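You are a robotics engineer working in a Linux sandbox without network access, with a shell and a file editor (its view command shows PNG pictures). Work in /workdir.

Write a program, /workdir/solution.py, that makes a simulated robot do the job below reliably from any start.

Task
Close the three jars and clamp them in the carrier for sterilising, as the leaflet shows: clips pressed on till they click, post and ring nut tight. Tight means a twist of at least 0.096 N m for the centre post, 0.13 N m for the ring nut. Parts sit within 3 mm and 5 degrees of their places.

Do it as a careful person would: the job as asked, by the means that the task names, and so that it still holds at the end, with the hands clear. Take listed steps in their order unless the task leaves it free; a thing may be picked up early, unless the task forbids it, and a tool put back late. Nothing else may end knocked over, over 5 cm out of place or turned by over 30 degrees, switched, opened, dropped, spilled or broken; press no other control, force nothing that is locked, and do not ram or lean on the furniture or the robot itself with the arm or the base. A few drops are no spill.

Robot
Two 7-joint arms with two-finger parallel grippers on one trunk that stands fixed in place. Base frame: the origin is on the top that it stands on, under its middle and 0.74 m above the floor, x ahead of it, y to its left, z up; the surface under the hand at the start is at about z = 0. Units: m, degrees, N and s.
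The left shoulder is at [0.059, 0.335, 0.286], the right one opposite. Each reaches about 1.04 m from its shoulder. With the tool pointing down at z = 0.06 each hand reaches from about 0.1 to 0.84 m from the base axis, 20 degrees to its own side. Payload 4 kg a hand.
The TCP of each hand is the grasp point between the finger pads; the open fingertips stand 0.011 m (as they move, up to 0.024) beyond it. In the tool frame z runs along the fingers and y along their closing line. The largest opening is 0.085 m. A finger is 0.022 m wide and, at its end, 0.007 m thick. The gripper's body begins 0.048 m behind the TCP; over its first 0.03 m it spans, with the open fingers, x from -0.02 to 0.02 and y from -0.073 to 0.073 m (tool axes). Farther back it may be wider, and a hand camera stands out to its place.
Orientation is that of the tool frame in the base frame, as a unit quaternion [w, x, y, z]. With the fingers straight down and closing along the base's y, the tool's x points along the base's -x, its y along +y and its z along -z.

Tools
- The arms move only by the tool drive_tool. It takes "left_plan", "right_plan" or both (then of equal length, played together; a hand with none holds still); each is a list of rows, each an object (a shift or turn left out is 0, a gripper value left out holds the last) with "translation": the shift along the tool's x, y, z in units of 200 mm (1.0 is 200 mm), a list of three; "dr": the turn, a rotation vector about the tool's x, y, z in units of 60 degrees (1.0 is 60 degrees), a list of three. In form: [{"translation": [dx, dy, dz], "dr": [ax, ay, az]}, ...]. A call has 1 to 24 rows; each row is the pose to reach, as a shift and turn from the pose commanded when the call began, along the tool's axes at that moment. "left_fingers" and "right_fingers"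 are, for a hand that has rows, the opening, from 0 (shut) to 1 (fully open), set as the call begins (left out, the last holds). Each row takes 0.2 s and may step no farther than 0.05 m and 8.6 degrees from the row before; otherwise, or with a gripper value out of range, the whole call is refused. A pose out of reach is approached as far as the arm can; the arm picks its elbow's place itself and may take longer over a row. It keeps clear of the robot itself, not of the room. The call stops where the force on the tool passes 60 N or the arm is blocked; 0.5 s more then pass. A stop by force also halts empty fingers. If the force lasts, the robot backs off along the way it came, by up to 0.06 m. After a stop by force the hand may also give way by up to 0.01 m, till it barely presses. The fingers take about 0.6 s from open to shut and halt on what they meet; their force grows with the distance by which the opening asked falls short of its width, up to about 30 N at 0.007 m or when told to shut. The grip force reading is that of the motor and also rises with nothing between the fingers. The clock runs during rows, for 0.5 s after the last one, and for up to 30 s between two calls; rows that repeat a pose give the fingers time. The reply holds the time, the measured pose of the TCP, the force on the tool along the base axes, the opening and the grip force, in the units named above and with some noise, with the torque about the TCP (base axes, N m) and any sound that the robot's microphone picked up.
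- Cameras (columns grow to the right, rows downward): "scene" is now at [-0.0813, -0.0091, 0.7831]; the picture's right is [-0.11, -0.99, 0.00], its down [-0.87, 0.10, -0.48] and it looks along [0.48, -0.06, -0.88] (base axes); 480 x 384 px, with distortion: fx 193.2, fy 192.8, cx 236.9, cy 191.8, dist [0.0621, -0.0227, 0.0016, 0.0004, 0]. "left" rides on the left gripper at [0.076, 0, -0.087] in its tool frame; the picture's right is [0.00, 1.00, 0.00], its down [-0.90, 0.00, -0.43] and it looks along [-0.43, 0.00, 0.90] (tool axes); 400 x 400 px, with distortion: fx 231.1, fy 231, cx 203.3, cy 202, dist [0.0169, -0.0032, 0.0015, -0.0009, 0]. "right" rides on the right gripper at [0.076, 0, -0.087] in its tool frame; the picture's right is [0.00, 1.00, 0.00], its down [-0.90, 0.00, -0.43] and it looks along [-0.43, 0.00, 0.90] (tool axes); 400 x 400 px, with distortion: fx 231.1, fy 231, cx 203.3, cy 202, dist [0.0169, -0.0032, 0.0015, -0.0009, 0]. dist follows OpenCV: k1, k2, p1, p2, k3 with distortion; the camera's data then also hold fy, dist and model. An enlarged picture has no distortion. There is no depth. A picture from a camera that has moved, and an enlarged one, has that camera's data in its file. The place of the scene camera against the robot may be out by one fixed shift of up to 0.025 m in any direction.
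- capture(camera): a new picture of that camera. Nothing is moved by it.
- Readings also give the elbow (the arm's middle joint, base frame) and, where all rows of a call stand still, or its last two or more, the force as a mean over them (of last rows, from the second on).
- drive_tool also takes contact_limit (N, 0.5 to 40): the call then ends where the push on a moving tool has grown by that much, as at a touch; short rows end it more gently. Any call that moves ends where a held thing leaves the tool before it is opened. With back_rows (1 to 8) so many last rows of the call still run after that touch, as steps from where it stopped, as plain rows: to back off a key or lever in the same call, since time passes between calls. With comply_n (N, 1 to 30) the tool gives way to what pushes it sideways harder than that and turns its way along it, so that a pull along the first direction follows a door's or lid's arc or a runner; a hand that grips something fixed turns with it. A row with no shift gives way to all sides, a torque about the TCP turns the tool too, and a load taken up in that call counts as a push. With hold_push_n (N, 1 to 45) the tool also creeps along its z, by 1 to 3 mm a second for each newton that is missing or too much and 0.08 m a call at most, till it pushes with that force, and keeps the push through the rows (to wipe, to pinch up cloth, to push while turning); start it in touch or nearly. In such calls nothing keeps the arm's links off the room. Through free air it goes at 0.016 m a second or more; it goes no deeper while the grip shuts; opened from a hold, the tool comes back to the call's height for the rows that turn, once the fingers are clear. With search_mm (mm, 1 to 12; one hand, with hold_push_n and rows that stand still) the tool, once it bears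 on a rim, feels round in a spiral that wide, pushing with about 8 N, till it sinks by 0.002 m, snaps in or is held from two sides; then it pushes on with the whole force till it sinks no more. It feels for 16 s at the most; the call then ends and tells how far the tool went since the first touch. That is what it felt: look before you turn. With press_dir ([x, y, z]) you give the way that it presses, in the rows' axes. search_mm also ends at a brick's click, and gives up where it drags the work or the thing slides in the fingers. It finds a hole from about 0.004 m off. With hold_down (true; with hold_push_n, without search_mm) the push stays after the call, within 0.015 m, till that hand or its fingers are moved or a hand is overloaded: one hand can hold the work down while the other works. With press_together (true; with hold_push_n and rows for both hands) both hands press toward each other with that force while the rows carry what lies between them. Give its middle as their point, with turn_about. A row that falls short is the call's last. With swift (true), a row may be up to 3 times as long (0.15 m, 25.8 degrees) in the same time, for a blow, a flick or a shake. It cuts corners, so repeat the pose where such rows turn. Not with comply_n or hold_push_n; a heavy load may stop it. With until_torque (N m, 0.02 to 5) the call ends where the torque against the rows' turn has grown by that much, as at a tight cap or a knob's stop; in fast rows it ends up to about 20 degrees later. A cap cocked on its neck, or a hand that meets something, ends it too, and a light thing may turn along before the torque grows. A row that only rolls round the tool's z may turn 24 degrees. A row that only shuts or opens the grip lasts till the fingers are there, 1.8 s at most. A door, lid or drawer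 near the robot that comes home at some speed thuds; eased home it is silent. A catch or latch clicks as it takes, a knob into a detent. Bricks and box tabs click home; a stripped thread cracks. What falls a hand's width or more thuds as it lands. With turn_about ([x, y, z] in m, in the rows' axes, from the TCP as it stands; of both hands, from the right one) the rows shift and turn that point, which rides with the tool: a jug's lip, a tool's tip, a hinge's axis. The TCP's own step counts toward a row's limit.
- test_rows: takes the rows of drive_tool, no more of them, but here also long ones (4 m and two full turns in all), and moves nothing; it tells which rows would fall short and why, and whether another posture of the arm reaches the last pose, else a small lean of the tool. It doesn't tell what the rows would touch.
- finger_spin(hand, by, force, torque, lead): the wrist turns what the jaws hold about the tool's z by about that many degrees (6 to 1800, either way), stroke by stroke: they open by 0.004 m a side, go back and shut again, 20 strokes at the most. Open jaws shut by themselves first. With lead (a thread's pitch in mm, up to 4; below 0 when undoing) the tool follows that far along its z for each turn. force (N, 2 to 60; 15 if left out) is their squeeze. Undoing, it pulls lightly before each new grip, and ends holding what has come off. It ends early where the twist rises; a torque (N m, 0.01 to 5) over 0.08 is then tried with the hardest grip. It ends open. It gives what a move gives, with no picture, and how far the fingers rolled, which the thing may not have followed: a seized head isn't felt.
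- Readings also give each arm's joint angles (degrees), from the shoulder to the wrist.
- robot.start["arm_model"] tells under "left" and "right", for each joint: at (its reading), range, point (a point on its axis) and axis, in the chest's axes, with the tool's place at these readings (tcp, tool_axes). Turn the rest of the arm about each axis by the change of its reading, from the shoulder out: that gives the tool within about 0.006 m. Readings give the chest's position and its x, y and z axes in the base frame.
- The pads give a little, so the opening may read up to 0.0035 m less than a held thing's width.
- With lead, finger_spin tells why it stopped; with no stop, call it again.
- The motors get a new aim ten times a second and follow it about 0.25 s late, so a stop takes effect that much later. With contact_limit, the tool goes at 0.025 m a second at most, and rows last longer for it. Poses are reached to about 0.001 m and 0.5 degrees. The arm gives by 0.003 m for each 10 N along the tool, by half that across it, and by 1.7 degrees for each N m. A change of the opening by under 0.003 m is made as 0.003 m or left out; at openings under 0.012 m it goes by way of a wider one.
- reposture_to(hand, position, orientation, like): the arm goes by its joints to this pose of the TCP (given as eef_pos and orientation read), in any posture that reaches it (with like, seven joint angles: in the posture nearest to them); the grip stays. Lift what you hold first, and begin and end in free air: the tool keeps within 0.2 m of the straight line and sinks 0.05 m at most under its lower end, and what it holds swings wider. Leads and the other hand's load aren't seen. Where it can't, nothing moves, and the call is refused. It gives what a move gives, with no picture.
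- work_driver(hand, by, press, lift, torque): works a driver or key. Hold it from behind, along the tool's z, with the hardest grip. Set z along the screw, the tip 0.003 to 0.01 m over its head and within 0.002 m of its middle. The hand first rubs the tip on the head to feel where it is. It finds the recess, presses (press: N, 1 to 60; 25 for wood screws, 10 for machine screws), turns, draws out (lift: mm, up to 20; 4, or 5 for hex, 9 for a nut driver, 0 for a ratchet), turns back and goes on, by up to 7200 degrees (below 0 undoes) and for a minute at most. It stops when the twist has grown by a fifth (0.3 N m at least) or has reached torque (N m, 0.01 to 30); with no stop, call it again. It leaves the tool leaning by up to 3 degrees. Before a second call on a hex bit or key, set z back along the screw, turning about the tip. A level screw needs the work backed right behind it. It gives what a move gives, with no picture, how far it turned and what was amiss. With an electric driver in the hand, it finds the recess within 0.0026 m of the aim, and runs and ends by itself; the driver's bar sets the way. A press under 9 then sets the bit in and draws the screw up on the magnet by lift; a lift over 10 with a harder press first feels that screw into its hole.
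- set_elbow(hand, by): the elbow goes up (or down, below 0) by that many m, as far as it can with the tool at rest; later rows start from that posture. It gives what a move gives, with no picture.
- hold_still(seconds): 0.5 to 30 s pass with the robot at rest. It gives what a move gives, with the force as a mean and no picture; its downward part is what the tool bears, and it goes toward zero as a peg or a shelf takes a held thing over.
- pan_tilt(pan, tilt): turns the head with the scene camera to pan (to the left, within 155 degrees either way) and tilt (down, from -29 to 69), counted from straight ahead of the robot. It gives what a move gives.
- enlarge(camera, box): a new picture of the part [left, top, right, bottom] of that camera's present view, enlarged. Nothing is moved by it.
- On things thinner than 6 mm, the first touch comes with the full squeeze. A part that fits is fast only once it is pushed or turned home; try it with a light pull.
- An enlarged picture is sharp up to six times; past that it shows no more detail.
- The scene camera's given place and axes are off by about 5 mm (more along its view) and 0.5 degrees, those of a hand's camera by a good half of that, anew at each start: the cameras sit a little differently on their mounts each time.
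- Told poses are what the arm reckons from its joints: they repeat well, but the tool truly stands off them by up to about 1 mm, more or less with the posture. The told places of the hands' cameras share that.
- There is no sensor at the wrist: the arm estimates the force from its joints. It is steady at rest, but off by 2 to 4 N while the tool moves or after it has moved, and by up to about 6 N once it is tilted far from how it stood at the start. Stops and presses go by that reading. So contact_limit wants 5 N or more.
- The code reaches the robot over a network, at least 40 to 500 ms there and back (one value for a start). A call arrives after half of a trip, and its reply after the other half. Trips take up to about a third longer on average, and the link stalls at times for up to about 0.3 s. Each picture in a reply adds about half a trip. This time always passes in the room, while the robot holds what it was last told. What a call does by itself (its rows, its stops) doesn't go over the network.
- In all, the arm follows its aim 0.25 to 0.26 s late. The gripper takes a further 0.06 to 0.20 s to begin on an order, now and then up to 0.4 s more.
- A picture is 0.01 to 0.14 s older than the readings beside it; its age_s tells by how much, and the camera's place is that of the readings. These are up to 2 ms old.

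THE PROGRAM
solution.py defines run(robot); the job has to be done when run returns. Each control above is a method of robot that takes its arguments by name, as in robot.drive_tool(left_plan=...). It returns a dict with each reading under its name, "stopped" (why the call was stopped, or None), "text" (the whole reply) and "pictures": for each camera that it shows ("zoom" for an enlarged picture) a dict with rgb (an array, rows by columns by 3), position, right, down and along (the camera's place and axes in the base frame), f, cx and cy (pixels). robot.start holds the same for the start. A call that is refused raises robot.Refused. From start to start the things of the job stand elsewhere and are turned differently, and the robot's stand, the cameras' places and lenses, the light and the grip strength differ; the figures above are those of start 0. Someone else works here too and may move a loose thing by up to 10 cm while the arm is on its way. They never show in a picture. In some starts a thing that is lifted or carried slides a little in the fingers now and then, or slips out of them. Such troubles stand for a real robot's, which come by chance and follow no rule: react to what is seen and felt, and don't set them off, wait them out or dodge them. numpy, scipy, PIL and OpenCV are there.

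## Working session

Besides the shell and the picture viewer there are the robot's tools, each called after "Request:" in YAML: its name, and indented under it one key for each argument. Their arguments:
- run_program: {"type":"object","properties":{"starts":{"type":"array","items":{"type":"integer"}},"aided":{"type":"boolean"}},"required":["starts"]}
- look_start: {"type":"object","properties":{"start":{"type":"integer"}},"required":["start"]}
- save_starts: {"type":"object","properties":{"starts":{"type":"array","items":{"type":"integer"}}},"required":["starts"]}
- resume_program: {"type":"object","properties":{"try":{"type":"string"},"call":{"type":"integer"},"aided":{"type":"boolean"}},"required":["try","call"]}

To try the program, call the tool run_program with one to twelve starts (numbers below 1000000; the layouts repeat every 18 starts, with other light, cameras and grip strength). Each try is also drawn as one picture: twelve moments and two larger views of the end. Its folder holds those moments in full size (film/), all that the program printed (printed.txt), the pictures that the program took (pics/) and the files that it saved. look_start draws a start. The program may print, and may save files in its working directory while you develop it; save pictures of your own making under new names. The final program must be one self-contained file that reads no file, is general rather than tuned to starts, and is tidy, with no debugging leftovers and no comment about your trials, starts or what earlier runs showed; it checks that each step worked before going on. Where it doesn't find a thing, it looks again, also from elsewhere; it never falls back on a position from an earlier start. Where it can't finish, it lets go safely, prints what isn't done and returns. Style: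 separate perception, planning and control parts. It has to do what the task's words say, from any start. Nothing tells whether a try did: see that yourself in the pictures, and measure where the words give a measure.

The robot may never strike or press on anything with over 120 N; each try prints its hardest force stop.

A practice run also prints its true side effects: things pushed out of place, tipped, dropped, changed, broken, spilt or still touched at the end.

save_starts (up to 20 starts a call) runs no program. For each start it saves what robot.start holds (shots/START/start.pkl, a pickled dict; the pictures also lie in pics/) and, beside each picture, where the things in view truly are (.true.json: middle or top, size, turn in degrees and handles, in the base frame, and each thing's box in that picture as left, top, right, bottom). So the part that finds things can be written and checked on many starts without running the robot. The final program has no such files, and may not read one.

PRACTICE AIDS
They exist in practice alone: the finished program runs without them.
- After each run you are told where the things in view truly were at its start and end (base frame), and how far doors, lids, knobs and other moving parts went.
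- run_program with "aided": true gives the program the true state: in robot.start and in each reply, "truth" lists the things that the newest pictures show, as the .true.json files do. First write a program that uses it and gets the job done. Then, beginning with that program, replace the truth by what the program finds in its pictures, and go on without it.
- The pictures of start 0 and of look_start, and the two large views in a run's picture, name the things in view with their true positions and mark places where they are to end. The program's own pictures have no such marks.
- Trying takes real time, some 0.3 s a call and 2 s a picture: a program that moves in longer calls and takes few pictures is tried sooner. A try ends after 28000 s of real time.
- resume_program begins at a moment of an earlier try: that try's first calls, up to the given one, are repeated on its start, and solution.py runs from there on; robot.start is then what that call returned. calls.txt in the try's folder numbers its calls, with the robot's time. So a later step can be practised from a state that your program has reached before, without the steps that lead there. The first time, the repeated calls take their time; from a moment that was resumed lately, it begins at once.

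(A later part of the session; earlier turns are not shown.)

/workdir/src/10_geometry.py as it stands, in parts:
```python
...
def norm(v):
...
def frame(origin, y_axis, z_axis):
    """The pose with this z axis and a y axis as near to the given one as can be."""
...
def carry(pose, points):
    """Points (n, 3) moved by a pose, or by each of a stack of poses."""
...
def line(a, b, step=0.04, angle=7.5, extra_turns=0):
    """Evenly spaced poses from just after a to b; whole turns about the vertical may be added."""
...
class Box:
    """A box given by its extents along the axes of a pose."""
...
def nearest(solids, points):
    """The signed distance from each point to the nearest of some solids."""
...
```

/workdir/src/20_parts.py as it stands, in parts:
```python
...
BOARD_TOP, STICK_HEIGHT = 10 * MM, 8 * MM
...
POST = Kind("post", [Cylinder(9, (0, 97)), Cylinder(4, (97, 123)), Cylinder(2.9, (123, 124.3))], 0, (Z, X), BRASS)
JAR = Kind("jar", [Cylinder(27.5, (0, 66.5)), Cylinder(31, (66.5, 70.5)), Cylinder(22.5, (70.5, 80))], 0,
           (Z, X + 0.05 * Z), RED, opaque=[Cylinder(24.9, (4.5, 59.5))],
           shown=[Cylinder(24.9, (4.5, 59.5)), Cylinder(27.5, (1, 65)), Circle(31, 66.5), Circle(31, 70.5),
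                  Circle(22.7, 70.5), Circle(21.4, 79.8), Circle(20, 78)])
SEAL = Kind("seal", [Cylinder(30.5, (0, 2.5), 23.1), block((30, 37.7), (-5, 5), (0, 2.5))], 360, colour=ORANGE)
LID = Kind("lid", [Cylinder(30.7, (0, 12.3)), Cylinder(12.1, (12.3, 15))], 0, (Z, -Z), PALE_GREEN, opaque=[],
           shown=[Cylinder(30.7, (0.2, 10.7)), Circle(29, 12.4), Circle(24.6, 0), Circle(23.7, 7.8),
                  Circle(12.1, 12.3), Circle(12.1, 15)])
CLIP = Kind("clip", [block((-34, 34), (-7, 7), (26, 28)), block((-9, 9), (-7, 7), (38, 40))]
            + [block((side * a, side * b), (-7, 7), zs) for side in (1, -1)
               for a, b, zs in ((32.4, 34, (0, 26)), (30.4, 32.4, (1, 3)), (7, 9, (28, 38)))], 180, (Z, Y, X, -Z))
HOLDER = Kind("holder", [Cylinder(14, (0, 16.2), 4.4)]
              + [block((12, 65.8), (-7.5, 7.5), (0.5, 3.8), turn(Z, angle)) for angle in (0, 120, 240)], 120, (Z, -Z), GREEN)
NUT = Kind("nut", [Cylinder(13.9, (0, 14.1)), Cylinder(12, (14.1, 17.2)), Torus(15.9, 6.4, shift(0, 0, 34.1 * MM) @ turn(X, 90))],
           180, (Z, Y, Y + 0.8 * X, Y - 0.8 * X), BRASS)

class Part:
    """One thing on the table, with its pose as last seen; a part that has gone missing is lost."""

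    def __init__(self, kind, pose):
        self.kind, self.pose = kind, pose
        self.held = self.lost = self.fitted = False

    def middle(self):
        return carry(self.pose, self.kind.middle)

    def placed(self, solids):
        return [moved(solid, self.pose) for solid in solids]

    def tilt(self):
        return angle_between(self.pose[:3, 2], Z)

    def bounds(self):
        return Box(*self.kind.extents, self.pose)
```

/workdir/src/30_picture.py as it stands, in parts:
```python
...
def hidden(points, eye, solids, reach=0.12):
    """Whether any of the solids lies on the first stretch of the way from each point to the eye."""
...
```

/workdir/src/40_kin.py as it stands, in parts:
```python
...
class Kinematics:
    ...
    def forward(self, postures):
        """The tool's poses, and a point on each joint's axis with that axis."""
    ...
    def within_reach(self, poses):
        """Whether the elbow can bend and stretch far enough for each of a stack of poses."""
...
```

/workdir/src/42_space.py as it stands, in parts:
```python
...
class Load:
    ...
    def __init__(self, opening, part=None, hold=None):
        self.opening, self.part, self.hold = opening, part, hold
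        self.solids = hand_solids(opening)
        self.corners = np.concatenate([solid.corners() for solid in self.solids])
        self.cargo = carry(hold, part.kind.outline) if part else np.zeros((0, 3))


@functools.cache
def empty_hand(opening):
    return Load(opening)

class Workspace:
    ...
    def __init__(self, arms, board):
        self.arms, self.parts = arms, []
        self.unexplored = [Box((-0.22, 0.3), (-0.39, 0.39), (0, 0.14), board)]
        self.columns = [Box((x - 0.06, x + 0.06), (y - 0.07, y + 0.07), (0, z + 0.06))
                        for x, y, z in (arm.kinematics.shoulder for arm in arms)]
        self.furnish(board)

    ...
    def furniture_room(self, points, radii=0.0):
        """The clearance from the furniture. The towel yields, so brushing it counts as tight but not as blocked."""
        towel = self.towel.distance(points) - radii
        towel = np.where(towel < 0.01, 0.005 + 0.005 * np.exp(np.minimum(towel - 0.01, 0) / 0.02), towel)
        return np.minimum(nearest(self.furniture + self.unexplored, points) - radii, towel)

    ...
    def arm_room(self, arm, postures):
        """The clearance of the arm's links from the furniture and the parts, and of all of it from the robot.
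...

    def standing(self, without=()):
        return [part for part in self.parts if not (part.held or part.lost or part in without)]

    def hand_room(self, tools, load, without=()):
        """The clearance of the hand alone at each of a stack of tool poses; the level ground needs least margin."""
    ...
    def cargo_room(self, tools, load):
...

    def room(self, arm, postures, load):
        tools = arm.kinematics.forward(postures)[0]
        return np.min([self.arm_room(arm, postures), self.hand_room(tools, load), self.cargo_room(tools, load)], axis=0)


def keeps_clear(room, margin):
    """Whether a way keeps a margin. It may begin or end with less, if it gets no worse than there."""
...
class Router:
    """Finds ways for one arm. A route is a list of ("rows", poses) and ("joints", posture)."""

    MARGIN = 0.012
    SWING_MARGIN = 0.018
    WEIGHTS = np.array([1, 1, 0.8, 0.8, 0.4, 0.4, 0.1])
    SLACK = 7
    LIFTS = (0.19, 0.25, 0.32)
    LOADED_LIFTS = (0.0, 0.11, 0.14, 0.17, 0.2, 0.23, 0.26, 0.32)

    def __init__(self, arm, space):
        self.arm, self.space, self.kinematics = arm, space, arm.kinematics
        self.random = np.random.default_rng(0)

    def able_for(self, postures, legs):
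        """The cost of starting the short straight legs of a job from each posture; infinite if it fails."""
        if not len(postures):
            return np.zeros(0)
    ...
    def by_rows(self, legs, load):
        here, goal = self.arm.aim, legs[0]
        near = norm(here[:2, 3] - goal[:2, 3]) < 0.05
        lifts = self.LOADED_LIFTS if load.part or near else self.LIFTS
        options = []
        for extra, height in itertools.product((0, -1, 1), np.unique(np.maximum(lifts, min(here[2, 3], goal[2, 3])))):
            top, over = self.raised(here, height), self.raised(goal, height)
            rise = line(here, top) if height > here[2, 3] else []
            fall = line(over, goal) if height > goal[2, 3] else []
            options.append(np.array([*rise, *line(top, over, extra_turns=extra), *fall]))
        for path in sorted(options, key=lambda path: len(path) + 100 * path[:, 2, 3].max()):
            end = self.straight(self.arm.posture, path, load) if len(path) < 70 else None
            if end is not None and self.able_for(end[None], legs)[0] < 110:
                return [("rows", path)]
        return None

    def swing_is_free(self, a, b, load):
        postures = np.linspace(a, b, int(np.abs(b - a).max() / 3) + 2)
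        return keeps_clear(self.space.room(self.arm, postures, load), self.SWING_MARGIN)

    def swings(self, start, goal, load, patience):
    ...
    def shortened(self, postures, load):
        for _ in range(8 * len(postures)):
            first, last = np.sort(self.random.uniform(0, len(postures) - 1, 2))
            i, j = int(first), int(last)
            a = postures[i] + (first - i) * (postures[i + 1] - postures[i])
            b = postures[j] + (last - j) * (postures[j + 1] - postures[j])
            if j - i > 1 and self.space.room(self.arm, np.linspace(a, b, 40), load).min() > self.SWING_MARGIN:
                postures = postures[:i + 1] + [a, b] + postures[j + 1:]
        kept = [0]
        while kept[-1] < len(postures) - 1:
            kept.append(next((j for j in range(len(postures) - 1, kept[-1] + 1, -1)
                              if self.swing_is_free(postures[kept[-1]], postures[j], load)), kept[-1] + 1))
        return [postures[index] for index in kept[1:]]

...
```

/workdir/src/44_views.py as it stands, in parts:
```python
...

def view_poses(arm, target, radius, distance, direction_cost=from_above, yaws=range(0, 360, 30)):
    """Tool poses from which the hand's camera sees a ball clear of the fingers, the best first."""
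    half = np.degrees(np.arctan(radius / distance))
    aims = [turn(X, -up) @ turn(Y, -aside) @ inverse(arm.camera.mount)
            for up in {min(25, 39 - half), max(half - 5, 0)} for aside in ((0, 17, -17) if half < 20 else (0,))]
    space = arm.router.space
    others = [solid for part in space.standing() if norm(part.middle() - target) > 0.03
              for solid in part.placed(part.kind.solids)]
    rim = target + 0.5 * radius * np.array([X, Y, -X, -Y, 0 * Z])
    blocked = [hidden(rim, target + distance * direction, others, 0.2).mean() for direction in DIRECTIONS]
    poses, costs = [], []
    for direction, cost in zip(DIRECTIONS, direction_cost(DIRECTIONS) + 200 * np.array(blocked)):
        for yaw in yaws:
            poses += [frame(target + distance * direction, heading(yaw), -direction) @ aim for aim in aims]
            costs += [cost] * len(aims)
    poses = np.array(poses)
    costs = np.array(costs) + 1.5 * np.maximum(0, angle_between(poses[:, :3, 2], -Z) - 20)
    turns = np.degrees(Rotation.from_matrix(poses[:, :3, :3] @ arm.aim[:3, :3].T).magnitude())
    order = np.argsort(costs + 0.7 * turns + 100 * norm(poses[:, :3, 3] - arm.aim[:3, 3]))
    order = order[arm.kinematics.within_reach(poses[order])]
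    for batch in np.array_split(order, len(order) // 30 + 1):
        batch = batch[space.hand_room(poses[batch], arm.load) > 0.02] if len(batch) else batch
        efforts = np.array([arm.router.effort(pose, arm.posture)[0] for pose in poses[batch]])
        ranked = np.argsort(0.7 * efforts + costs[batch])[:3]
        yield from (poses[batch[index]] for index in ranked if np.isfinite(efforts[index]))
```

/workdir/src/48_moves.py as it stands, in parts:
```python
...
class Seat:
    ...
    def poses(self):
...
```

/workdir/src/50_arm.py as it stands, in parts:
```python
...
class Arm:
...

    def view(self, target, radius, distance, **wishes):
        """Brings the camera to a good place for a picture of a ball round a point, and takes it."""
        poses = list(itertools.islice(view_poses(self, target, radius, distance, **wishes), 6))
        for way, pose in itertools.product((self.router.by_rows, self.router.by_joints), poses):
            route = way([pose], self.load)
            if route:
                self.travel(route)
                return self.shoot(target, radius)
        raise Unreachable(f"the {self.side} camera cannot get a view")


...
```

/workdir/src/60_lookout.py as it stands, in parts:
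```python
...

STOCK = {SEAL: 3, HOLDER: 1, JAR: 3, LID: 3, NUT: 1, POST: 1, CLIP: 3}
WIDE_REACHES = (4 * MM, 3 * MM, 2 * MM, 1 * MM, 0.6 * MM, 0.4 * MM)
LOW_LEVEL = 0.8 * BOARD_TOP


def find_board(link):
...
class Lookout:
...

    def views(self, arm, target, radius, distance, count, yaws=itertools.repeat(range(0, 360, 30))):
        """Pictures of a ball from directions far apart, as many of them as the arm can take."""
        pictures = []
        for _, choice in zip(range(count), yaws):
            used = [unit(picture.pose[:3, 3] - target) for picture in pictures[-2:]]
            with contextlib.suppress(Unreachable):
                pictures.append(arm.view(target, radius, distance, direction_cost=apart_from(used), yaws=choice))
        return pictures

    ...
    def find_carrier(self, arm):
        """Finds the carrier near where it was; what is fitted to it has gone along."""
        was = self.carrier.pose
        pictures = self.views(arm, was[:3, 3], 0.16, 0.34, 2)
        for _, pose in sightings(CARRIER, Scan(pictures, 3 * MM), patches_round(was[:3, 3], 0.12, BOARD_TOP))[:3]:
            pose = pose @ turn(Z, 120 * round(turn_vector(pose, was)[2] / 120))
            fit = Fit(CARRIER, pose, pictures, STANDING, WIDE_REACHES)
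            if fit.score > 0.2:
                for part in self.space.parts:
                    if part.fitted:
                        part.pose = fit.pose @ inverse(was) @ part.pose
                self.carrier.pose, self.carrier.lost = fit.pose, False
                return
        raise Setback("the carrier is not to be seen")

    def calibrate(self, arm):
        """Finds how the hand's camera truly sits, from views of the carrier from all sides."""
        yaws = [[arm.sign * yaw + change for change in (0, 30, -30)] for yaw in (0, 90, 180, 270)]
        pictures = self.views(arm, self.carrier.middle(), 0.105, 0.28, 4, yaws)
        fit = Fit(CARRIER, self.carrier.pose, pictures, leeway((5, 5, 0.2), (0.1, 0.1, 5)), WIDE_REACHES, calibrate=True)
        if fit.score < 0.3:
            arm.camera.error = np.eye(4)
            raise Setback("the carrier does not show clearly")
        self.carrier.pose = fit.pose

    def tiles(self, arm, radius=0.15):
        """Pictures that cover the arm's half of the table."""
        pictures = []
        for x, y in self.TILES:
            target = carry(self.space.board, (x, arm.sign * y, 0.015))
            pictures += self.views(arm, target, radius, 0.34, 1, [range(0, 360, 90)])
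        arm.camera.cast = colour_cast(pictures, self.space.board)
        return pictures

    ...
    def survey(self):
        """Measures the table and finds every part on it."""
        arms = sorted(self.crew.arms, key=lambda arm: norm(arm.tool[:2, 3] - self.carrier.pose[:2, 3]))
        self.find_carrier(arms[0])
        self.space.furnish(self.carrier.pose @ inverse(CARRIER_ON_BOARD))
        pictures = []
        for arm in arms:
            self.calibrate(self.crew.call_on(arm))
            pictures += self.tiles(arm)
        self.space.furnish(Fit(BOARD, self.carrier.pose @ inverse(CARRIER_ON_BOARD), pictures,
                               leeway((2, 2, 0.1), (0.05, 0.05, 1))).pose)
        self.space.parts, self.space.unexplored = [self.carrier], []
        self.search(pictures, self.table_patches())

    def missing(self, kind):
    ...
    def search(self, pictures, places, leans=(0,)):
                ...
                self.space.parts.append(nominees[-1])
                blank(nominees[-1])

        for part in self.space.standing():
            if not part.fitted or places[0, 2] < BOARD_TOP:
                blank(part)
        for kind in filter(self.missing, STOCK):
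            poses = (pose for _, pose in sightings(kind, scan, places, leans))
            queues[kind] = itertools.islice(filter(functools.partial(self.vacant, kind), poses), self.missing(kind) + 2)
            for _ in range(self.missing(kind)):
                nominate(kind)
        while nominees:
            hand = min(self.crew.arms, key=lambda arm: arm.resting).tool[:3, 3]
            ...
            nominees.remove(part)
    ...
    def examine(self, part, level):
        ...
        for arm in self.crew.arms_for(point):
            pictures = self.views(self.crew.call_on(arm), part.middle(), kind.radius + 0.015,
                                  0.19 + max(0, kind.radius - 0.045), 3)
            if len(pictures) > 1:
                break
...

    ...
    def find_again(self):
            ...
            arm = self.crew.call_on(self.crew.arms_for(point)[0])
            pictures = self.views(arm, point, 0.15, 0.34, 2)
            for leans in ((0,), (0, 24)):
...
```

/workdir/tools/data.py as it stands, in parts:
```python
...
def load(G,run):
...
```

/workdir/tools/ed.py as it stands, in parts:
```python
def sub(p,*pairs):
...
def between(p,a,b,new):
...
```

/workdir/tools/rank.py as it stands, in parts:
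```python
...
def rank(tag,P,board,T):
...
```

```bash
cd /workdir && cat dev/all.py dev/survey.py dev/dbg.py tools/rl.py tools/ed.py tools/plancheck.py tools/rank.py tools/truths.py
```

```text
def run(robot):
    try:
        job=begin(robot)
        for seat in job.seats:
            if not seat.part: job.fill(seat)
        for arm in job.crew.arms: job.crew.send_to_rest(arm)
    except Exception: log(traceback.format_exc()[-900:],loud=True)
    log('END',loud=True)
def run(robot):
    try:
        job=begin(robot)
        if any(map(job.lookout.missing,STOCK)):
            job.lookout.find_again(); checkpoint(job); log('again: missing',[k.name for k in STOCK if job.lookout.missing(k)],loud=True)
    except Exception: log(traceback.format_exc()[-600:],loud=True)
import pickle, time, json, os, base64, traceback, glob
from PIL import Image, ImageDraw
np.set_printoptions(precision=1,suppress=True,linewidth=200)
KINDS={k.name:k for k in (BOARD,STICKS,CARRIER,POST,JAR,SEAL,LID,CLIP,HOLDER,NUT)}
class D:
    n=0; t=0.0; truth=[]; lines=[]; fits=[]; job=None; pics=0; things={}
def log(*a,loud=False):
    s=f'[{D.n}|{D.t:.0f}s] '+' '.join(str(x) for x in a)
    with open('log.txt','a') as f: f.write(s+'\n')
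    if loud: print(s)
def pp(pose):
    return '(%.1f,%.1f,%.1f|y%.1f t%.1f)'%(*(pose[:3,3]*1e3),bearing(pose[:3,0]),angle_between(pose[:3,2],Z))
def true_near(kind,point):
    c=[t for t in D.truth if t['name'].split()[-1]==kind.name or (kind is CARRIER and 'base' in t['name'])]
    if not c: return ''
    t=min(c,key=lambda t:norm(np.array(t['centre'])-point))
    return 'TRUE(%.0f,%.0f,%.0f|y%.0f t%.0f z%.0f-%.0f)'%(*(np.array(t['centre'])*1e3),t.get('yaw',0),t.get('tilt',0),*(np.array(t['foot_top_z'])*1e3))
_call=Link.call
def call(self,name,**k):
    D.n+=1; r=_call(self,name,**k); D.t=r.get('time_s',D.t)
    if r.get('truth'): D.truth=r['truth']
    extra=[l for l in r['text'].split('\n') if l and not l.startswith(('left_','right_','chest','head','time_s'))]
    side='left' if 'left_plan' in k else 'right' if 'right_plan' in k else k.get('hand')
    if side:
        opts={a:b for a,b in k.items() if not a.endswith('plan') and a not in('position','orientation','like','hand')}
        log('    .',name[:5],side[0],len(k.get(side+'_plan',())),opts or '',np.array(r[side+'_eef_pos'])*1e3,'F',r[side+'_wrist_force'],'Mz',r[side+'_moment'][2],'o',r[side+'_opening'],'g',r[side+'_gripper_force'],[e[:110] for e in extra] or '')
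        if r.get('stopped') and not({'contact_limit','until_torque','torque','search_mm'}&set(k)): log('!!',name,r['stopped'][:100],loud=True)
    return r
Link.call=call
_pinit=Picture.__init__
def pinit(self,data,camera,hand=()):
    _pinit(self,data,camera,hand); self.n=D.n
    os.makedirs('p',exist_ok=True)
    pickle.dump(dict(data={k:(np.asarray(v) if k=='rgb' else v) for k,v in data.items()},side=camera.name,mount=camera.mount,error=camera.error,cast=camera.cast,hand=[(s.half,s.pose) for s in hand],truth=D.truth),open(f'p/{D.n}.pkl','wb'))
Picture.__init__=pinit
def overlay(fit,tag,k=2):
    ims=[]
    for t in fit.traces:
        miss,w=t.match(fit.pose,0.0004)
        im=(255*(t.picture.rgb/255)**(1/1.3)).astype(np.uint8); im=cv2.resize(im,None,fx=k,fy=k,interpolation=cv2.INTER_CUBIC)
        for p,ww in zip(t.pixels,w):
            cv2.circle(im,tuple(int(round(v*16)) for v in (p+0.5)*k-0.5),int(16*1.0),(0,255,255) if ww>0.35 else (255,0,255),-1,cv2.LINE_AA,4)
        ims.append(im[:800,:800])
    if ims:
        os.makedirs('o',exist_ok=True); h=min(i.shape[0] for i in ims)
        Image.fromarray(np.concatenate([i[:h] for i in ims],1)).save(f'o/{D.n:04d}_{tag}.jpg',quality=88)
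def state(job):
    parts=job.crew.space.parts
    return dict(n=D.n,board=job.crew.space.board,parts=[(p.kind.name,p.pose,p.held,p.lost,p.fitted) for p in parts],
        seats=[parts.index(s.part) if s.part in parts else None for s in job.seats],model=job.link.robot.start['arm_model'],
        arms=[dict(aim=a.aim,error=a.camera.error,mount=a.camera.mount,cast=a.camera.cast,rest=a.rest_posture,resting=a.resting,opening=a.load.opening,hold=a.load.hold,part=parts.index(a.load.part) if a.load.part else None) for a in job.crew.arms])
_fit=Lookout.fit
def fit(self,part,pictures,ties,guess=None,**o):
    f=_fit(self,part,pictures,ties,guess,**o); tag=('held_' if part.held else '')+part.kind.name
    log('  fit',tag,'%.2f/%d'%(f.score,f.support),pp(f.pose),'d',(carry(f.pose,part.kind.middle)-carry(f.guess,part.kind.middle))*1e3,'%.1f'%gap(f.pose,f.guess)[1],true_near(part.kind,part.middle()))
    overlay(f,tag); pickle.dump(dict(kind=part.kind.name,guess=f.guess,pose=f.pose,ties=ties,pics=[p.n for p in pictures],held=part.held,parts=[(p.kind.name,p.pose,p.held,p.lost,p.fitted) for p in self.space.parts if p is not part]),open(f'p/fit{D.n}_{tag}.pkl','wb'))
    return f
Lookout.fit=fit
_identify=identify
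def identify(kind,point,pictures,*a,**k):
    f=_identify(kind,point,pictures,*a,**k); ok=convincing(f)
    log('  identify',kind.name,'%.2f'%f.score,'ok' if ok else 'NO',pp(f.pose),'mid',carry(f.pose,kind.middle)*1e3,true_near(kind,point),[p.n for p in pictures]); overlay(f,'id_'+kind.name,1)
    return f
def traced(cls,name,say,loud=False):
    inner=getattr(cls,name)
    def outer(self,*a,**k):
        c=time.process_time()
        try: r=inner(self,*a,**k)
        except Setback as e:
            log(name,'SETBACK',e,loud=not isinstance(e,Unreachable) and not getattr(e,'seen',0)); e.seen=1; raise
        log(name,say(self,r,*a),'cpu %.1f'%(time.process_time()-c),loud=loud); return r
    setattr(cls,name,outer)
def say_move(m): return f'{m.arm.side} {m.part.kind.name} {pp(m.part.pose)} w{m.grip.width*1e3:.0f} pitch {pitch(m.part.pose@m.grip.pose):.0f}->{pitch(m.goals[0]@m.grip.pose):.0f} {"SEAT" if m.seats else "DOWN"} {pp(m.goals[0])} cost {m.cost:.0f}'
traced(Planner,'next_move',lambda s,r,*a:say_move(r))
traced(Lookout,'calibrate',lambda s,r,arm:f'{arm.side} {arm.camera.error[:3,3]*1e3} {turn_vector(np.eye(4),arm.camera.error).round(2).tolist()} carrier {pp(s.carrier.pose)}')
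traced(Lookout,'survey',lambda s,r:f'board {pp(s.space.board)} missing {[k.name for k in STOCK if s.missing(k)]}',loud=True)
traced(Handler,'lower',lambda s,r,*a:'%.1f mm above'%(r*1e3))
traced(Handler,'pick',lambda s,r,*a:'')
traced(Handler,'line_up',lambda s,r,*a:pp(r))
traced(Arm,'view',lambda s,r,*a:s.side)
_fill=Job.fill
def fill(self,seat):
    r=_fill(self,seat); self.link.call('hold_still',seconds=0.5)
    pickle.dump(state(self),open(f'state{D.n}.pkl','wb')); log('DONE',seat.kind.name,seat.part and pp(seat.part.pose),seat.part and true_near(seat.kind,seat.part.middle())); return r
Job.fill=fill
def restore(robot,blob):
    S=pickle.loads(base64.b64decode(blob)); D.n=S['n']+3
    start=robot.start; start['arm_model']=S['model']; start.setdefault('pictures',{})
    for side in('left','right'): start['pictures'][side]=robot.capture(camera=side)['pictures'][side]
    r=robot.hold_still(seconds=0.5); start.update({k:v for k,v in r.items() if k!='pictures'})
    global find_board
    find_board=lambda link:S['board']
    job=Job(robot); space=job.crew.space; space.unexplored=[]; space.parts=[]
    for name,pose,*flags in S['parts']:
        p=job.lookout.carrier if name=='carrier' else Part(KINDS[name],pose)
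        p.pose=pose; p.held,p.lost,p.fitted=flags; space.parts.append(p)
    for seat,i in zip(job.seats,S['seats']): seat.part=None if i is None else space.parts[i]
    for a,s in zip(job.crew.arms,S['arms']):
        a.aim,a.camera.error,a.camera.mount,a.resting=s['aim'],s['error'],s['mount'],s['resting']
        a.camera.cast,a.rest_posture=s['cast'],s['rest']
        a.load=Load(s['opening'],None if s['part'] is None else space.parts[s['part']],s['hold'])
    return job
def checkpoint(job):
    job.link.call('hold_still',seconds=0.5); pickle.dump(state(job),open(f'state{D.n}.pkl','wb')); log('CHECKPOINT')
def begin(robot):
    if 'BLOB' in globals(): return restore(robot,BLOB)
    job=Job(robot); job.lookout.survey(); checkpoint(job); return job
"""Loads pictures, fits and states that a development run saved."""
import sys,pickle,glob,time,json; sys.path.insert(0,'/workdir/tools')
from data import source
G=source('89'); globals().update({k:v for k,v in G.items() if not k.startswith('__')})
from PIL import Image
import viz
np.set_printoptions(precision=1,suppress=True,linewidth=200)
K={k.name:k for k in (BOARD,STICKS,CARRIER,POST,JAR,SEAL,LID,CLIP,HOLDER,NUT)}
def rd(run): return run if run.startswith('/') else '/workdir/runs/'+run
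def pp(pose): return '(%.1f,%.1f,%.1f|y%.1f t%.1f)'%(*(pose[:3,3]*1e3),bearing(pose[:3,0]),angle_between(pose[:3,2],Z))
def pic(run,n,error=None):
    d=pickle.load(open(f'{rd(run)}/p/{n}.pkl','rb')); cam=Camera(d['side'],d['data']); cam.mount=d['mount']; cam.error=d['error'] if error is None else error[d['side']]
    cam.cast=d.get('cast',cam.cast); hand=[]
    for half,pose in d['hand']:
        b=Box((0,1),(0,1),(0,1)); b.half,b.pose=half,pose; hand.append(b)
    p=Picture(d['data'],cam,hand); p.n=n; p.truth=d['truth']; return p
def numbers(run): return sorted(int(f.split('/')[-1][:-4]) for f in glob.glob(rd(run)+'/p/[0-9]*.pkl'))
def errors(run):
    out={}
    for n in numbers(run)[:70]:
        d=pickle.load(open(f'{rd(run)}/p/{n}.pkl','rb')); out[d['side']]=d['error']
    return out
def parts_from(rows):
    out=[]
    for name,pose,*flags in rows:
        p=Part(K[name],pose); p.held,p.lost,p.fitted=flags; out.append(p)
    return out
def states(run): return sorted(glob.glob(rd(run)+'/state*.pkl'),key=lambda f:int(f.split('state')[-1][:-4]))
def sheet(ims,out='/workdir/v/a.png',cols=4,size=400):
    ims=[(i if isinstance(i,Image.Image) else Image.open(i) if isinstance(i,str) else Image.fromarray((255*(i.rgb/255)**(1/1.3)).astype(np.uint8))).convert('RGB') for i in ims]
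    ims=[i.resize((int(size*i.width/i.height),size),Image.LANCZOS) for i in ims]; w=max(i.width for i in ims)
    M=Image.new('RGB',(w*min(cols,len(ims)),size*((len(ims)+cols-1)//cols)))
    for k,i in enumerate(ims): M.paste(i,(k%cols*w,k//cols*size))
    M.save(out)
def sub(p,*pairs):
    s=open(p).read()
    for a,b in zip(pairs[::2],pairs[1::2]):
        assert a in s,(p,a); s=s.replace(a,b)
    open(p,'w').write(s)
def between(p,a,b,new):
    s=open(p).read(); i=s.index(a); j=s.index(b,i+1) if b else len(s); open(p,'w').write(s[:i]+new+s[j:])
"""Plans the moves for the parts as the pictures of run 013 show them, with a kinematic mock."""
import sys,time,pickle,os; sys.path.insert(0,'/workdir/tools')
from data import *
import mock
G=source('89'); globals().update({k:v for k,v in G.items() if not k.startswith('__')})
K={k.name:k for k in (POST,JAR,SEAL,LID,CLIP,HOLDER,NUT)}
def parts_of(run):
    f=run+'/poses.pkl'
    if not os.path.exists(f):
        J=calibrated(G,run); out=[]
        for (tag,c),es in groups(J).items():
            fit=identify(K[tag],np.r_[c[:2],0.012 if tag=='seal' else 0.007],[e['pic'] for e in es])
            if convincing(fit): out.append((tag,fit.pose))
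        pickle.dump((J['board'],out),open(f,'wb'))
    return pickle.load(open(f,'rb'))
def pp(pose): return '(%.0f,%.0f,%.0f|y%.0f t%.0f)'%(*(pose[:3,3]*1e3),bearing(pose[:3,0]),angle_between(pose[:3,2],Z))
def simulate(start,board,poses,verbose=False):
    m=mock.Mock(start,G); crew=Crew(Link(m),board); sp=crew.space; sp.unexplored=[]
    carrier=Part(CARRIER,board@CARRIER_ON_BOARD); carrier.fitted=True
    sp.parts=[carrier]+[Part(K[n],p) for n,p in poses]+[Part(STICKS,p) for n,p in poses if n=='seal']
    pl=Planner(sp)
    for seat in assembly(carrier):
        for _ in range(4):
            t=time.time(); t0=m.t
            try:
                mv=pl.next_move(seat,crew.arms_for); t1=time.time(); arm=crew.call_on(mv.arm); part=mv.part; tool=part.pose@mv.grip.pose
                s=f'{arm.side[0]} {part.kind.name} {pp(inverse(board)@part.pose)} w{mv.grip.width*1e3:.0f} room {pl.grip_room(part,mv.grip,tool)*1e3:.1f} pitch {pitch(tool):.0f}->{pitch(mv.goals[0]@mv.grip.pose):.0f} {"SEAT" if mv.seats else "DOWN"} {pp(inverse(board)@mv.goals[0])} cost {mv.cost:.0f}'
                arm.set_opening(mv.grip.opening); arm.go(backed_off(tool),tool,lifted(tool,0.03)); arm.move(tool); part.held=True; arm.load=Load(mv.grip.width,part,inverse(mv.grip.pose)); arm.move(lifted(tool,0.025))
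                for i,goal in enumerate(mv.goals[:5]):
                    tool=goal@mv.grip.pose; h=seat.support().pose[2,3]+seat.crest()-goal[2,3]+0.017 if mv.seats else 0.02
                    try: arm.go(lifted(tool,h),tool,backed_off(tool)); break
                    except Unreachable: s+=' (retry)'
                else: raise Setback('no way with load '+s)
                arm.move(tool); part.held=False; arm.set_opening(mv.grip.opening); arm.move(backed_off(tool))
                part.pose=goal if mv.seats or angle_between(goal[:3,2],Z)>30 else resting_on(part.kind,frame(0*Z,goal[:3,1],Z),np.r_[goal[:2,3],0.01])
                if verbose or not mv.seats or 'retry' in s or m.t-t0>25: print('  ',s,'cpu %.1f+%.1f sim %.0f'%(t1-t,time.time()-t1,m.t-t0))
            except Setback as e:
                print('   FAIL',seat.kind.name,e); seat.part=Part(seat.kind,seat.poses()[0]); break
            if mv.seats: part.fitted,seat.part=True,part; break
    print(start,'sim %.0f'%m.t)
if __name__=='__main__':
    for run in RUNS:
        s=int(run.split('start')[1])
        if len(sys.argv)>1 and str(s) not in sys.argv[1:]: continue
        board,poses=parts_of(run); simulate(s%18,board,poses,len(sys.argv)==2)
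import sys; sys.path.insert(0,'/workdir/tools')
from rl import *
import data,truths
def rank(tag,P,board,T):
    for side in('left','right'):
        Q=[p for p in P if p.camera.name==side]; c=colour_cast(Q,board)
        for p in Q: p.camera.cast=c
    class A: kinematics=type('k',(),dict(shoulder=None))
    arms=[]
    for y in(0.335,-0.335):
        a=A(); a.kinematics=type('k',(),dict(shoulder=np.array([0.06,y,0.286]))); arms.append(a)
    sp=Workspace(arms,board); sp.unexplored=[]; lo=Lookout(type('c',(),dict(space=sp))); sp.parts=[lo.carrier]
    scan=Scan(P,2.5*MM); s=tag
    def blank(part):
        for solid in part.placed(part.kind.solids): scan.blank(solid.surface(0.01))
    blank(lo.carrier)
    for kind in STOCK:
        tr=[np.array(t['centre']) for t in T if t['name'].split()[-1]==kind.name]; row=[]; n=0
        for r,p in sightings(kind,scan,lo.table_patches()):
            if not lo.vacant(kind,p): continue
            ok=any(norm(carry(p,kind.middle)[:2]-c[:2])<0.02 for c in tr); row.append(('%.0f' if ok else '(%.0f)')%(100*r))
            if ok or n<STOCK[kind]: sp.parts.append(Part(kind,p)); blank(sp.parts[-1])
            n+=1
            if n>=STOCK[kind]+2: break
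        s+=f' {kind.name} '+','.join(row)
    print(s,flush=True)
if __name__=='__main__':
    run='016_start0'; E=errors(run); rank('0 ',[pic(run,n,E) for n in (17,19,21,23,25,27,38,40,42,44,46,48)],shift(0.365,-0.055,0),truths.things(0))
    for run in data.RUNS:
        J=data.calibrated(G,run); rank(run[-2:],[e['pic'] for e in J['log'] if e['tag']=='tile'],J['board'],J['things'])
"""All things per layout, merged over the pictures of the saved starts."""
import json,glob,numpy as np
def things(start):
    out=[]
    for f in sorted(glob.glob(f'/workdir/shots/{start%18}/pics/*.true.json')):
        for t in json.load(open(f))['things']:
            if not any(o['name']==t['name'] and np.allclose(o['centre'],t['centre'],atol=0.002) for o in out): out.append(t)
    return out
if __name__=='__main__':
    from collections import Counter
    for s in range(18): print(s,dict(Counter(t['name'].split()[-1] for t in things(s))))
```

```bash
cd /workdir && cat > /tmp/e.py <<'EOF'
import sys; sys.path.insert(0,'tools')
from ed import *
sub('src/20_parts.py','''

class Part:''','''
STOCK = {SEAL: 3, HOLDER: 1, JAR: 3, LID: 3, NUT: 1, POST: 1, CLIP: 3}


class Part:''')
sub('src/60_lookout.py','STOCK = {SEAL: 3, HOLDER: 1, JAR: 3, LID: 3, NUT: 1, POST: 1, CLIP: 3}\n','',
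 'self.space.parts, self.space.unexplored = [self.carrier], []','self.space.parts = [self.carrier]',
 'self.missing(kind) + 2)','self.missing(kind) + 5)',
 '''    def views(self, arm, target, radius, distance, count, yaws''','''    def views(self, arm, target, radius, height, count, yaws''',
 'arm.view(target, radius, distance, direction_cost','arm.view(target, radius, height, direction_cost',
 'self.views(arm, was[:3, 3], 0.16, 0.34, 2)','self.views(arm, was[:3, 3], 0.16, FAR, 2)',
 '0.105, 0.28, 4, yaws','0.105, CLOSE, 4, yaws',
 'radius, 0.34, 1,','radius, FAR, 1,',
 '''part.middle(), kind.radius + 0.015,
                                  0.19 + max(0, kind.radius - 0.045), 3)''','part.middle(), kind.radius + 0.015, CLOSE, 3)',
 'self.views(arm, point, 0.15, 0.34, 2)','self.views(arm, point, 0.15, FAR, 2)',
 'LOW_LEVEL = 0.8 * BOARD_TOP\n','LOW_LEVEL = 0.8 * BOARD_TOP\nCLOSE, FAR = 0.255, 0.32\n')
sub('src/42_space.py','''        self.unexplored = [Box((-0.22, 0.3), (-0.39, 0.39), (0, 0.14), board)]\n''','',
 'nearest(self.furniture + self.unexplored, points)','nearest(self.furniture, points)',
 '''        self.cargo = carry(hold, part.kind.outline) if part else np.zeros((0, 3))
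''','''        self.cargo = carry(hold, part.kind.outline) if part else np.zeros((0, 3))

    def lowest(self, tools):
        """The height of the lowest point of hand and cargo at each of a stack of tool poses."""
        return (tools[:, 2, :3] @ np.r_[self.corners, self.cargo].T).min(1) + tools[:, 2, 3]
''',
 '''    def standing(self, without=()):''','''    def clutter(self):
        """The height to which loose parts may reach. They can be anywhere, so the hands cross the table above it."""
        fitted = [part.kind for part in self.parts if part.fitted or part.held]
        return BOARD_TOP + max([kind.extents[2, 1] for kind in STOCK if fitted.count(kind) < STOCK[kind]], default=0)

    def standing(self, without=()):''',
 '''    def room(self, arm, postures, load):
        tools = arm.kinematics.forward(postures)[0]
        return np.min([self.arm_room(arm, postures), self.hand_room(tools, load), self.cargo_room(tools, load)], axis=0)
''','''    def room(self, arm, postures, load, floor=-1.0):
        tools = arm.kinematics.forward(postures)[0]
        return np.min([self.arm_room(arm, postures), self.hand_room(tools, load), self.cargo_room(tools, load),
                       load.lowest(tools) - floor], axis=0)
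''',
 '''    LIFTS = (0.19, 0.25, 0.32)
    LOADED_LIFTS = (0.0, 0.11, 0.14, 0.17, 0.2, 0.23, 0.26, 0.32)
''','''    LIFTS = np.array([0, 0.03, 0.06, 0.1, 0.14, 0.2])
''')
between('src/42_space.py','''        near = norm(here[:2, 3]''','''            top, over =''','''        lowest = min(here[2, 3], goal[2, 3])
        if norm(here[:2, 3] - goal[:2, 3]) > 0.05:
            across = line(here, goal)
            lowest = max(lowest, self.space.clutter() + self.MARGIN + (across[:, 2, 3] - load.lowest(across)).max())
        options = []
        for extra, height in itertools.product((0, -1, 1), lowest + self.LIFTS):
''')
sub('src/42_space.py','''    def swing_is_free(self, a, b, load):
        postures = np.linspace(a, b, int(np.abs(b - a).max() / 3) + 2)
        return keeps_clear(self.space.room(self.arm, postures, load), self.SWING_MARGIN)
''','''    def swing_room(self, a, b, load):
        """Postures on the way of a joint move, and the clearance in each."""
        postures = np.linspace(a, b, int(np.abs(b - a).max() / 3) + 2)
        return postures, self.space.room(self.arm, postures, load, self.space.clutter())

    def swing_is_free(self, a, b, load):
        return keeps_clear(self.swing_room(a, b, load)[1], self.SWING_MARGIN)
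''','''        postures = np.linspace(a, b, int(np.abs(b - a).max() / 3) + 2)
        room = self.space.room(self.arm, postures, load)
        tight''','''        postures, room = self.swing_room(a, b, load)
        tight''','self.space.room(self.arm, np.linspace(a, b, 40), load).min()','self.swing_room(a, b, load)[1].min()')
sub('src/44_views.py','def view_poses(arm, target, radius, distance,','def view_poses(arm, target, radius, height,',
 '"""Tool poses from which the hand\'s camera sees a ball clear of the fingers, the best first."""','"""Tool poses from which the camera, a height above a ball, sees it clear of the fingers, the best first."""',
 'np.arctan(radius / distance)','np.arctan(radius / height)',
 'hidden(rim, target + distance * direction, others','hidden(rim, target + height / direction[2] * direction, others',
 'frame(target + distance * direction, heading','frame(target + height / direction[2] * direction, heading',
 'order = order[arm.kinematics.within_reach(poses[order])]','order = order[arm.kinematics.within_reach(poses[order]) & (arm.load.lowest(poses[order]) > space.clutter() + 0.015)]')
sub('src/50_arm.py','def view(self, target, radius, distance,','def view(self, target, radius, height,','view_poses(self, target, radius, distance,','view_poses(self, target, radius, height,')
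sub('dev/dbg.py','space.unexplored=[]; ','')
sub('tools/plancheck.py','; sp.unexplored=[]','')
sub('tools/rank.py',' sp.unexplored=[];','')
EOF
python3 /tmp/e.py && cat tools/mock.py tools/data.py && ./build.sh dev/survey.py
```

```text
"""Kinematic stand-in for the robot: python3 tools/mock.py START"""
import pickle,sys,time,numpy as np
from scipy.spatial.transform import Rotation
class Mock:
    class Refused(Exception): pass
    def __init__(s,start,G,verbose=False):
        s.G=G; s.start=pickle.load(open(f'/workdir/shots/{start}/start.pkl','rb')); s.t=0; s.verbose=verbose; s.calls=0
        import json
        import truths; s.start['truth']=truths.things(start)
        s.k={h:G['Kinematics'](s.start['arm_model'][h],G['shift'](s.start['chest position'])) for h in('left','right')}
        s.q={h:np.array(s.start[h+'_joint angles']) for h in s.k}; s.open={h:0.085 for h in s.k}
        s.aim={h:s.k[h].forward(s.q[h][None])[0][0] for h in s.k}
    def reply(s,dt):
        s.t+=dt; s.calls+=1; r={'stopped':None,'text':'','time_s':round(s.t,1),'pictures':{},'truth':s.start['truth']}
        for h in s.k:
            T=s.k[h].forward(s.q[h][None])[0][0]
            r.update({h+'_eef_pos':T[:3,3].round(4).tolist(),h+'_orientation':np.roll(Rotation.from_matrix(T[:3,:3]).as_quat(),1).round(3).tolist(),h+'_joint angles':s.q[h].round(1).tolist(),h+'_opening':s.open[h],h+'_wrist_force':[0,0,0],h+'_moment':[0,0,0],h+'_gripper_force':0})
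        return r
    def drive_tool(s,**k):
        for h in s.k:
            if h+'_plan' in k:
                rows=k[h+'_plan']; assert 1<=len(rows)<=24; prev=s.aim[h]; A=prev
                for row in rows:
                    T=A@s.G['twist'](np.r_[np.array(row['translation'])*0.2,np.radians(np.array(row['dr'])*60)])
                    d,a=s.G['gap'](prev,T)
                    if d>0.05 or a>8.6: raise s.Refused(f'step {d} {a}')
                    for _ in range(4): s.q[h]=s.k[h].nudge(s.q[h][None],T)[0][0]
                    if s.k[h].slack(s.q[h])<0: print('MOCK joint limit',h,s.q[h].round())
                    prev=T
                s.aim[h]=prev
                if h+'_fingers' in k: s.open[h]=k[h+'_fingers']*0.085
                if s.verbose: print('   drive',h,len(rows),s.q[h].round())
        return s.reply(0.8+0.2*len(rows))
    def reposture_to(s,hand,position,orientation,like):
        d=np.abs(s.q[hand]-like).max(); s.q[hand]=np.array(like); s.aim[hand]=s.k[hand].forward(s.q[hand][None])[0][0]
        if s.verbose: print('   swing',hand,s.q[hand].round())
        return s.reply(1+d/19)
    def enlarge(s,camera,box):
        d=dict(s.start['pictures'][camera])
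        if camera!='scene':
            G=s.G; T0=s.k[camera].forward(np.array([s.start[camera+'_joint angles']]))[0][0]
            C=s.k[camera].forward(s.q[camera][None])[0][0]@np.linalg.inv(T0)@G['told_pose'](d)
            d.update(position=C[:3,3],right=C[:3,0],down=C[:3,1],along=C[:3,2])
        s.t+=0.4; return {'pictures':{'zoom':d},'truth':s.start['truth']}
    def __getattr__(s,n): return lambda **k: s.reply(0.5)
if __name__=='__main__':
    G={}; exec(compile(open('/workdir/solution.py').read(),'solution.py','exec'),G)
    m=Mock(int(sys.argv[1]),G,len(sys.argv)>2); t=time.time(); G['run'](m); print('MOCK done: cpu %.1f sim %.0f calls %d'%(time.time()-t,m.t,m.calls))
"""Loads the pictures of a look-only run as Picture objects."""
import json,glob,re,sys,numpy as np
from PIL import Image
def source(upto='99'):
    G={}
    for f in sorted(glob.glob('/workdir/src/*.py')):
        if f.split('/')[-1][:2]<=upto: exec(compile(open(f).read(),f,'exec'),G)
    return G
def read(f):
    d=json.load(open(f.replace('.png','.json'))); d['rgb']=np.array(Image.open(f).convert('RGB')); return d
def load(G,run):
    J=json.load(open(run+'/log.json')); files=sorted(glob.glob(run+'/pics/*zoom.png'))
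    assert len(files)==len(J['log']),(run,len(files),len(J['log']))
    cams={s:G['Camera'](s,read(f'{run}/pics/000_{s}.png')) for s in('left','right','scene')}
    for s in('left','right'): cams[s].mount=np.array(J['mounts'][s])
    for f,e in zip(files,J['log']):
        e['file']=f; e['pic']=G['Picture'](read(f),cams[e['side']],G['hand_solids'](e['opening']) if 'opening' in e else ())
    J['cams']=cams; J['board']=np.array(J['board'])
    return J
RUNS=sorted(r for r in glob.glob('/workdir/runs/01[34]_start*') if glob.glob(r+'/log.json'))
def truth_pose(G,t):
    """pose of an untilted or flat-lying part from its truth entry (None if not determined)"""
    shift,turn,Z,X=G['shift'],G['turn'],G['Z'],G['X']; n=t['name'].split()[-1]; c=np.array(t['centre'])
    if t['tilt']==0:
        z={'seal':0.018}.get(n,0.01 if t['foot_top_z'][0]>0.005 else 0)
        if n=='holder':
            R=turn(Z,t['yaw']-90); return shift(c[0],c[1],z)@R@shift(*HOLDER_OFF,0)
        return shift(c[0],c[1],z)@turn(Z,t['yaw']-90 if n=='seal' else t['yaw'])
    if n=='clip' and t['tilt']==90: return shift(c[0],c[1],0.017)@turn(Z,t['yaw'])@turn(X,90)@shift(0,0,-0.02)
HOLDER_OFF=(-0.0128,0)
def groups(J):
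    out={}
    for e in J['log']:
        if 'truth' in e: out.setdefault((e['tag'],tuple(e['truth']['centre'])),[]).append(e)
    return out
def calibrate_left(G,J):
    S=G['Kind']('s',[G['moved'](s,G['shift'](x,0,0)) for x in(-0.096,0,0.096) for s in G['SEAL'].solids],360)
    g=J['board']@G['shift'](0.0037,0.29,0.018)@G['turn'](G['Z'],180)
    return G['Fit'](S,g,[e['pic'] for e in J['log'] if e['tag']=='seal'],G['leeway']((1,1,0.2),0.1),(0.004,0.003,0.002,0.001,0.0006,0.0004),calibrate=True)
def calibrated(G,run):
    """loads a run and calibrates both hand cameras on the carrier"""
    J=load(G,run); g=J['board']@G['shift'](0.04,0,0.01)@G['turn'](G['Z'],60); J['carrier']={}
    for s in('left','right'):
        J['carrier'][s]=G['Fit'](G['CARRIER'],g,[e['pic'] for e in J['log'] if e['tag']=='carrier' and e['side']==s],G['leeway']((5,5,0.2),(0.1,0.1,5)),(0.004,0.003,0.002,0.001,0.0006,0.0004),calibrate=True)
    return J
```

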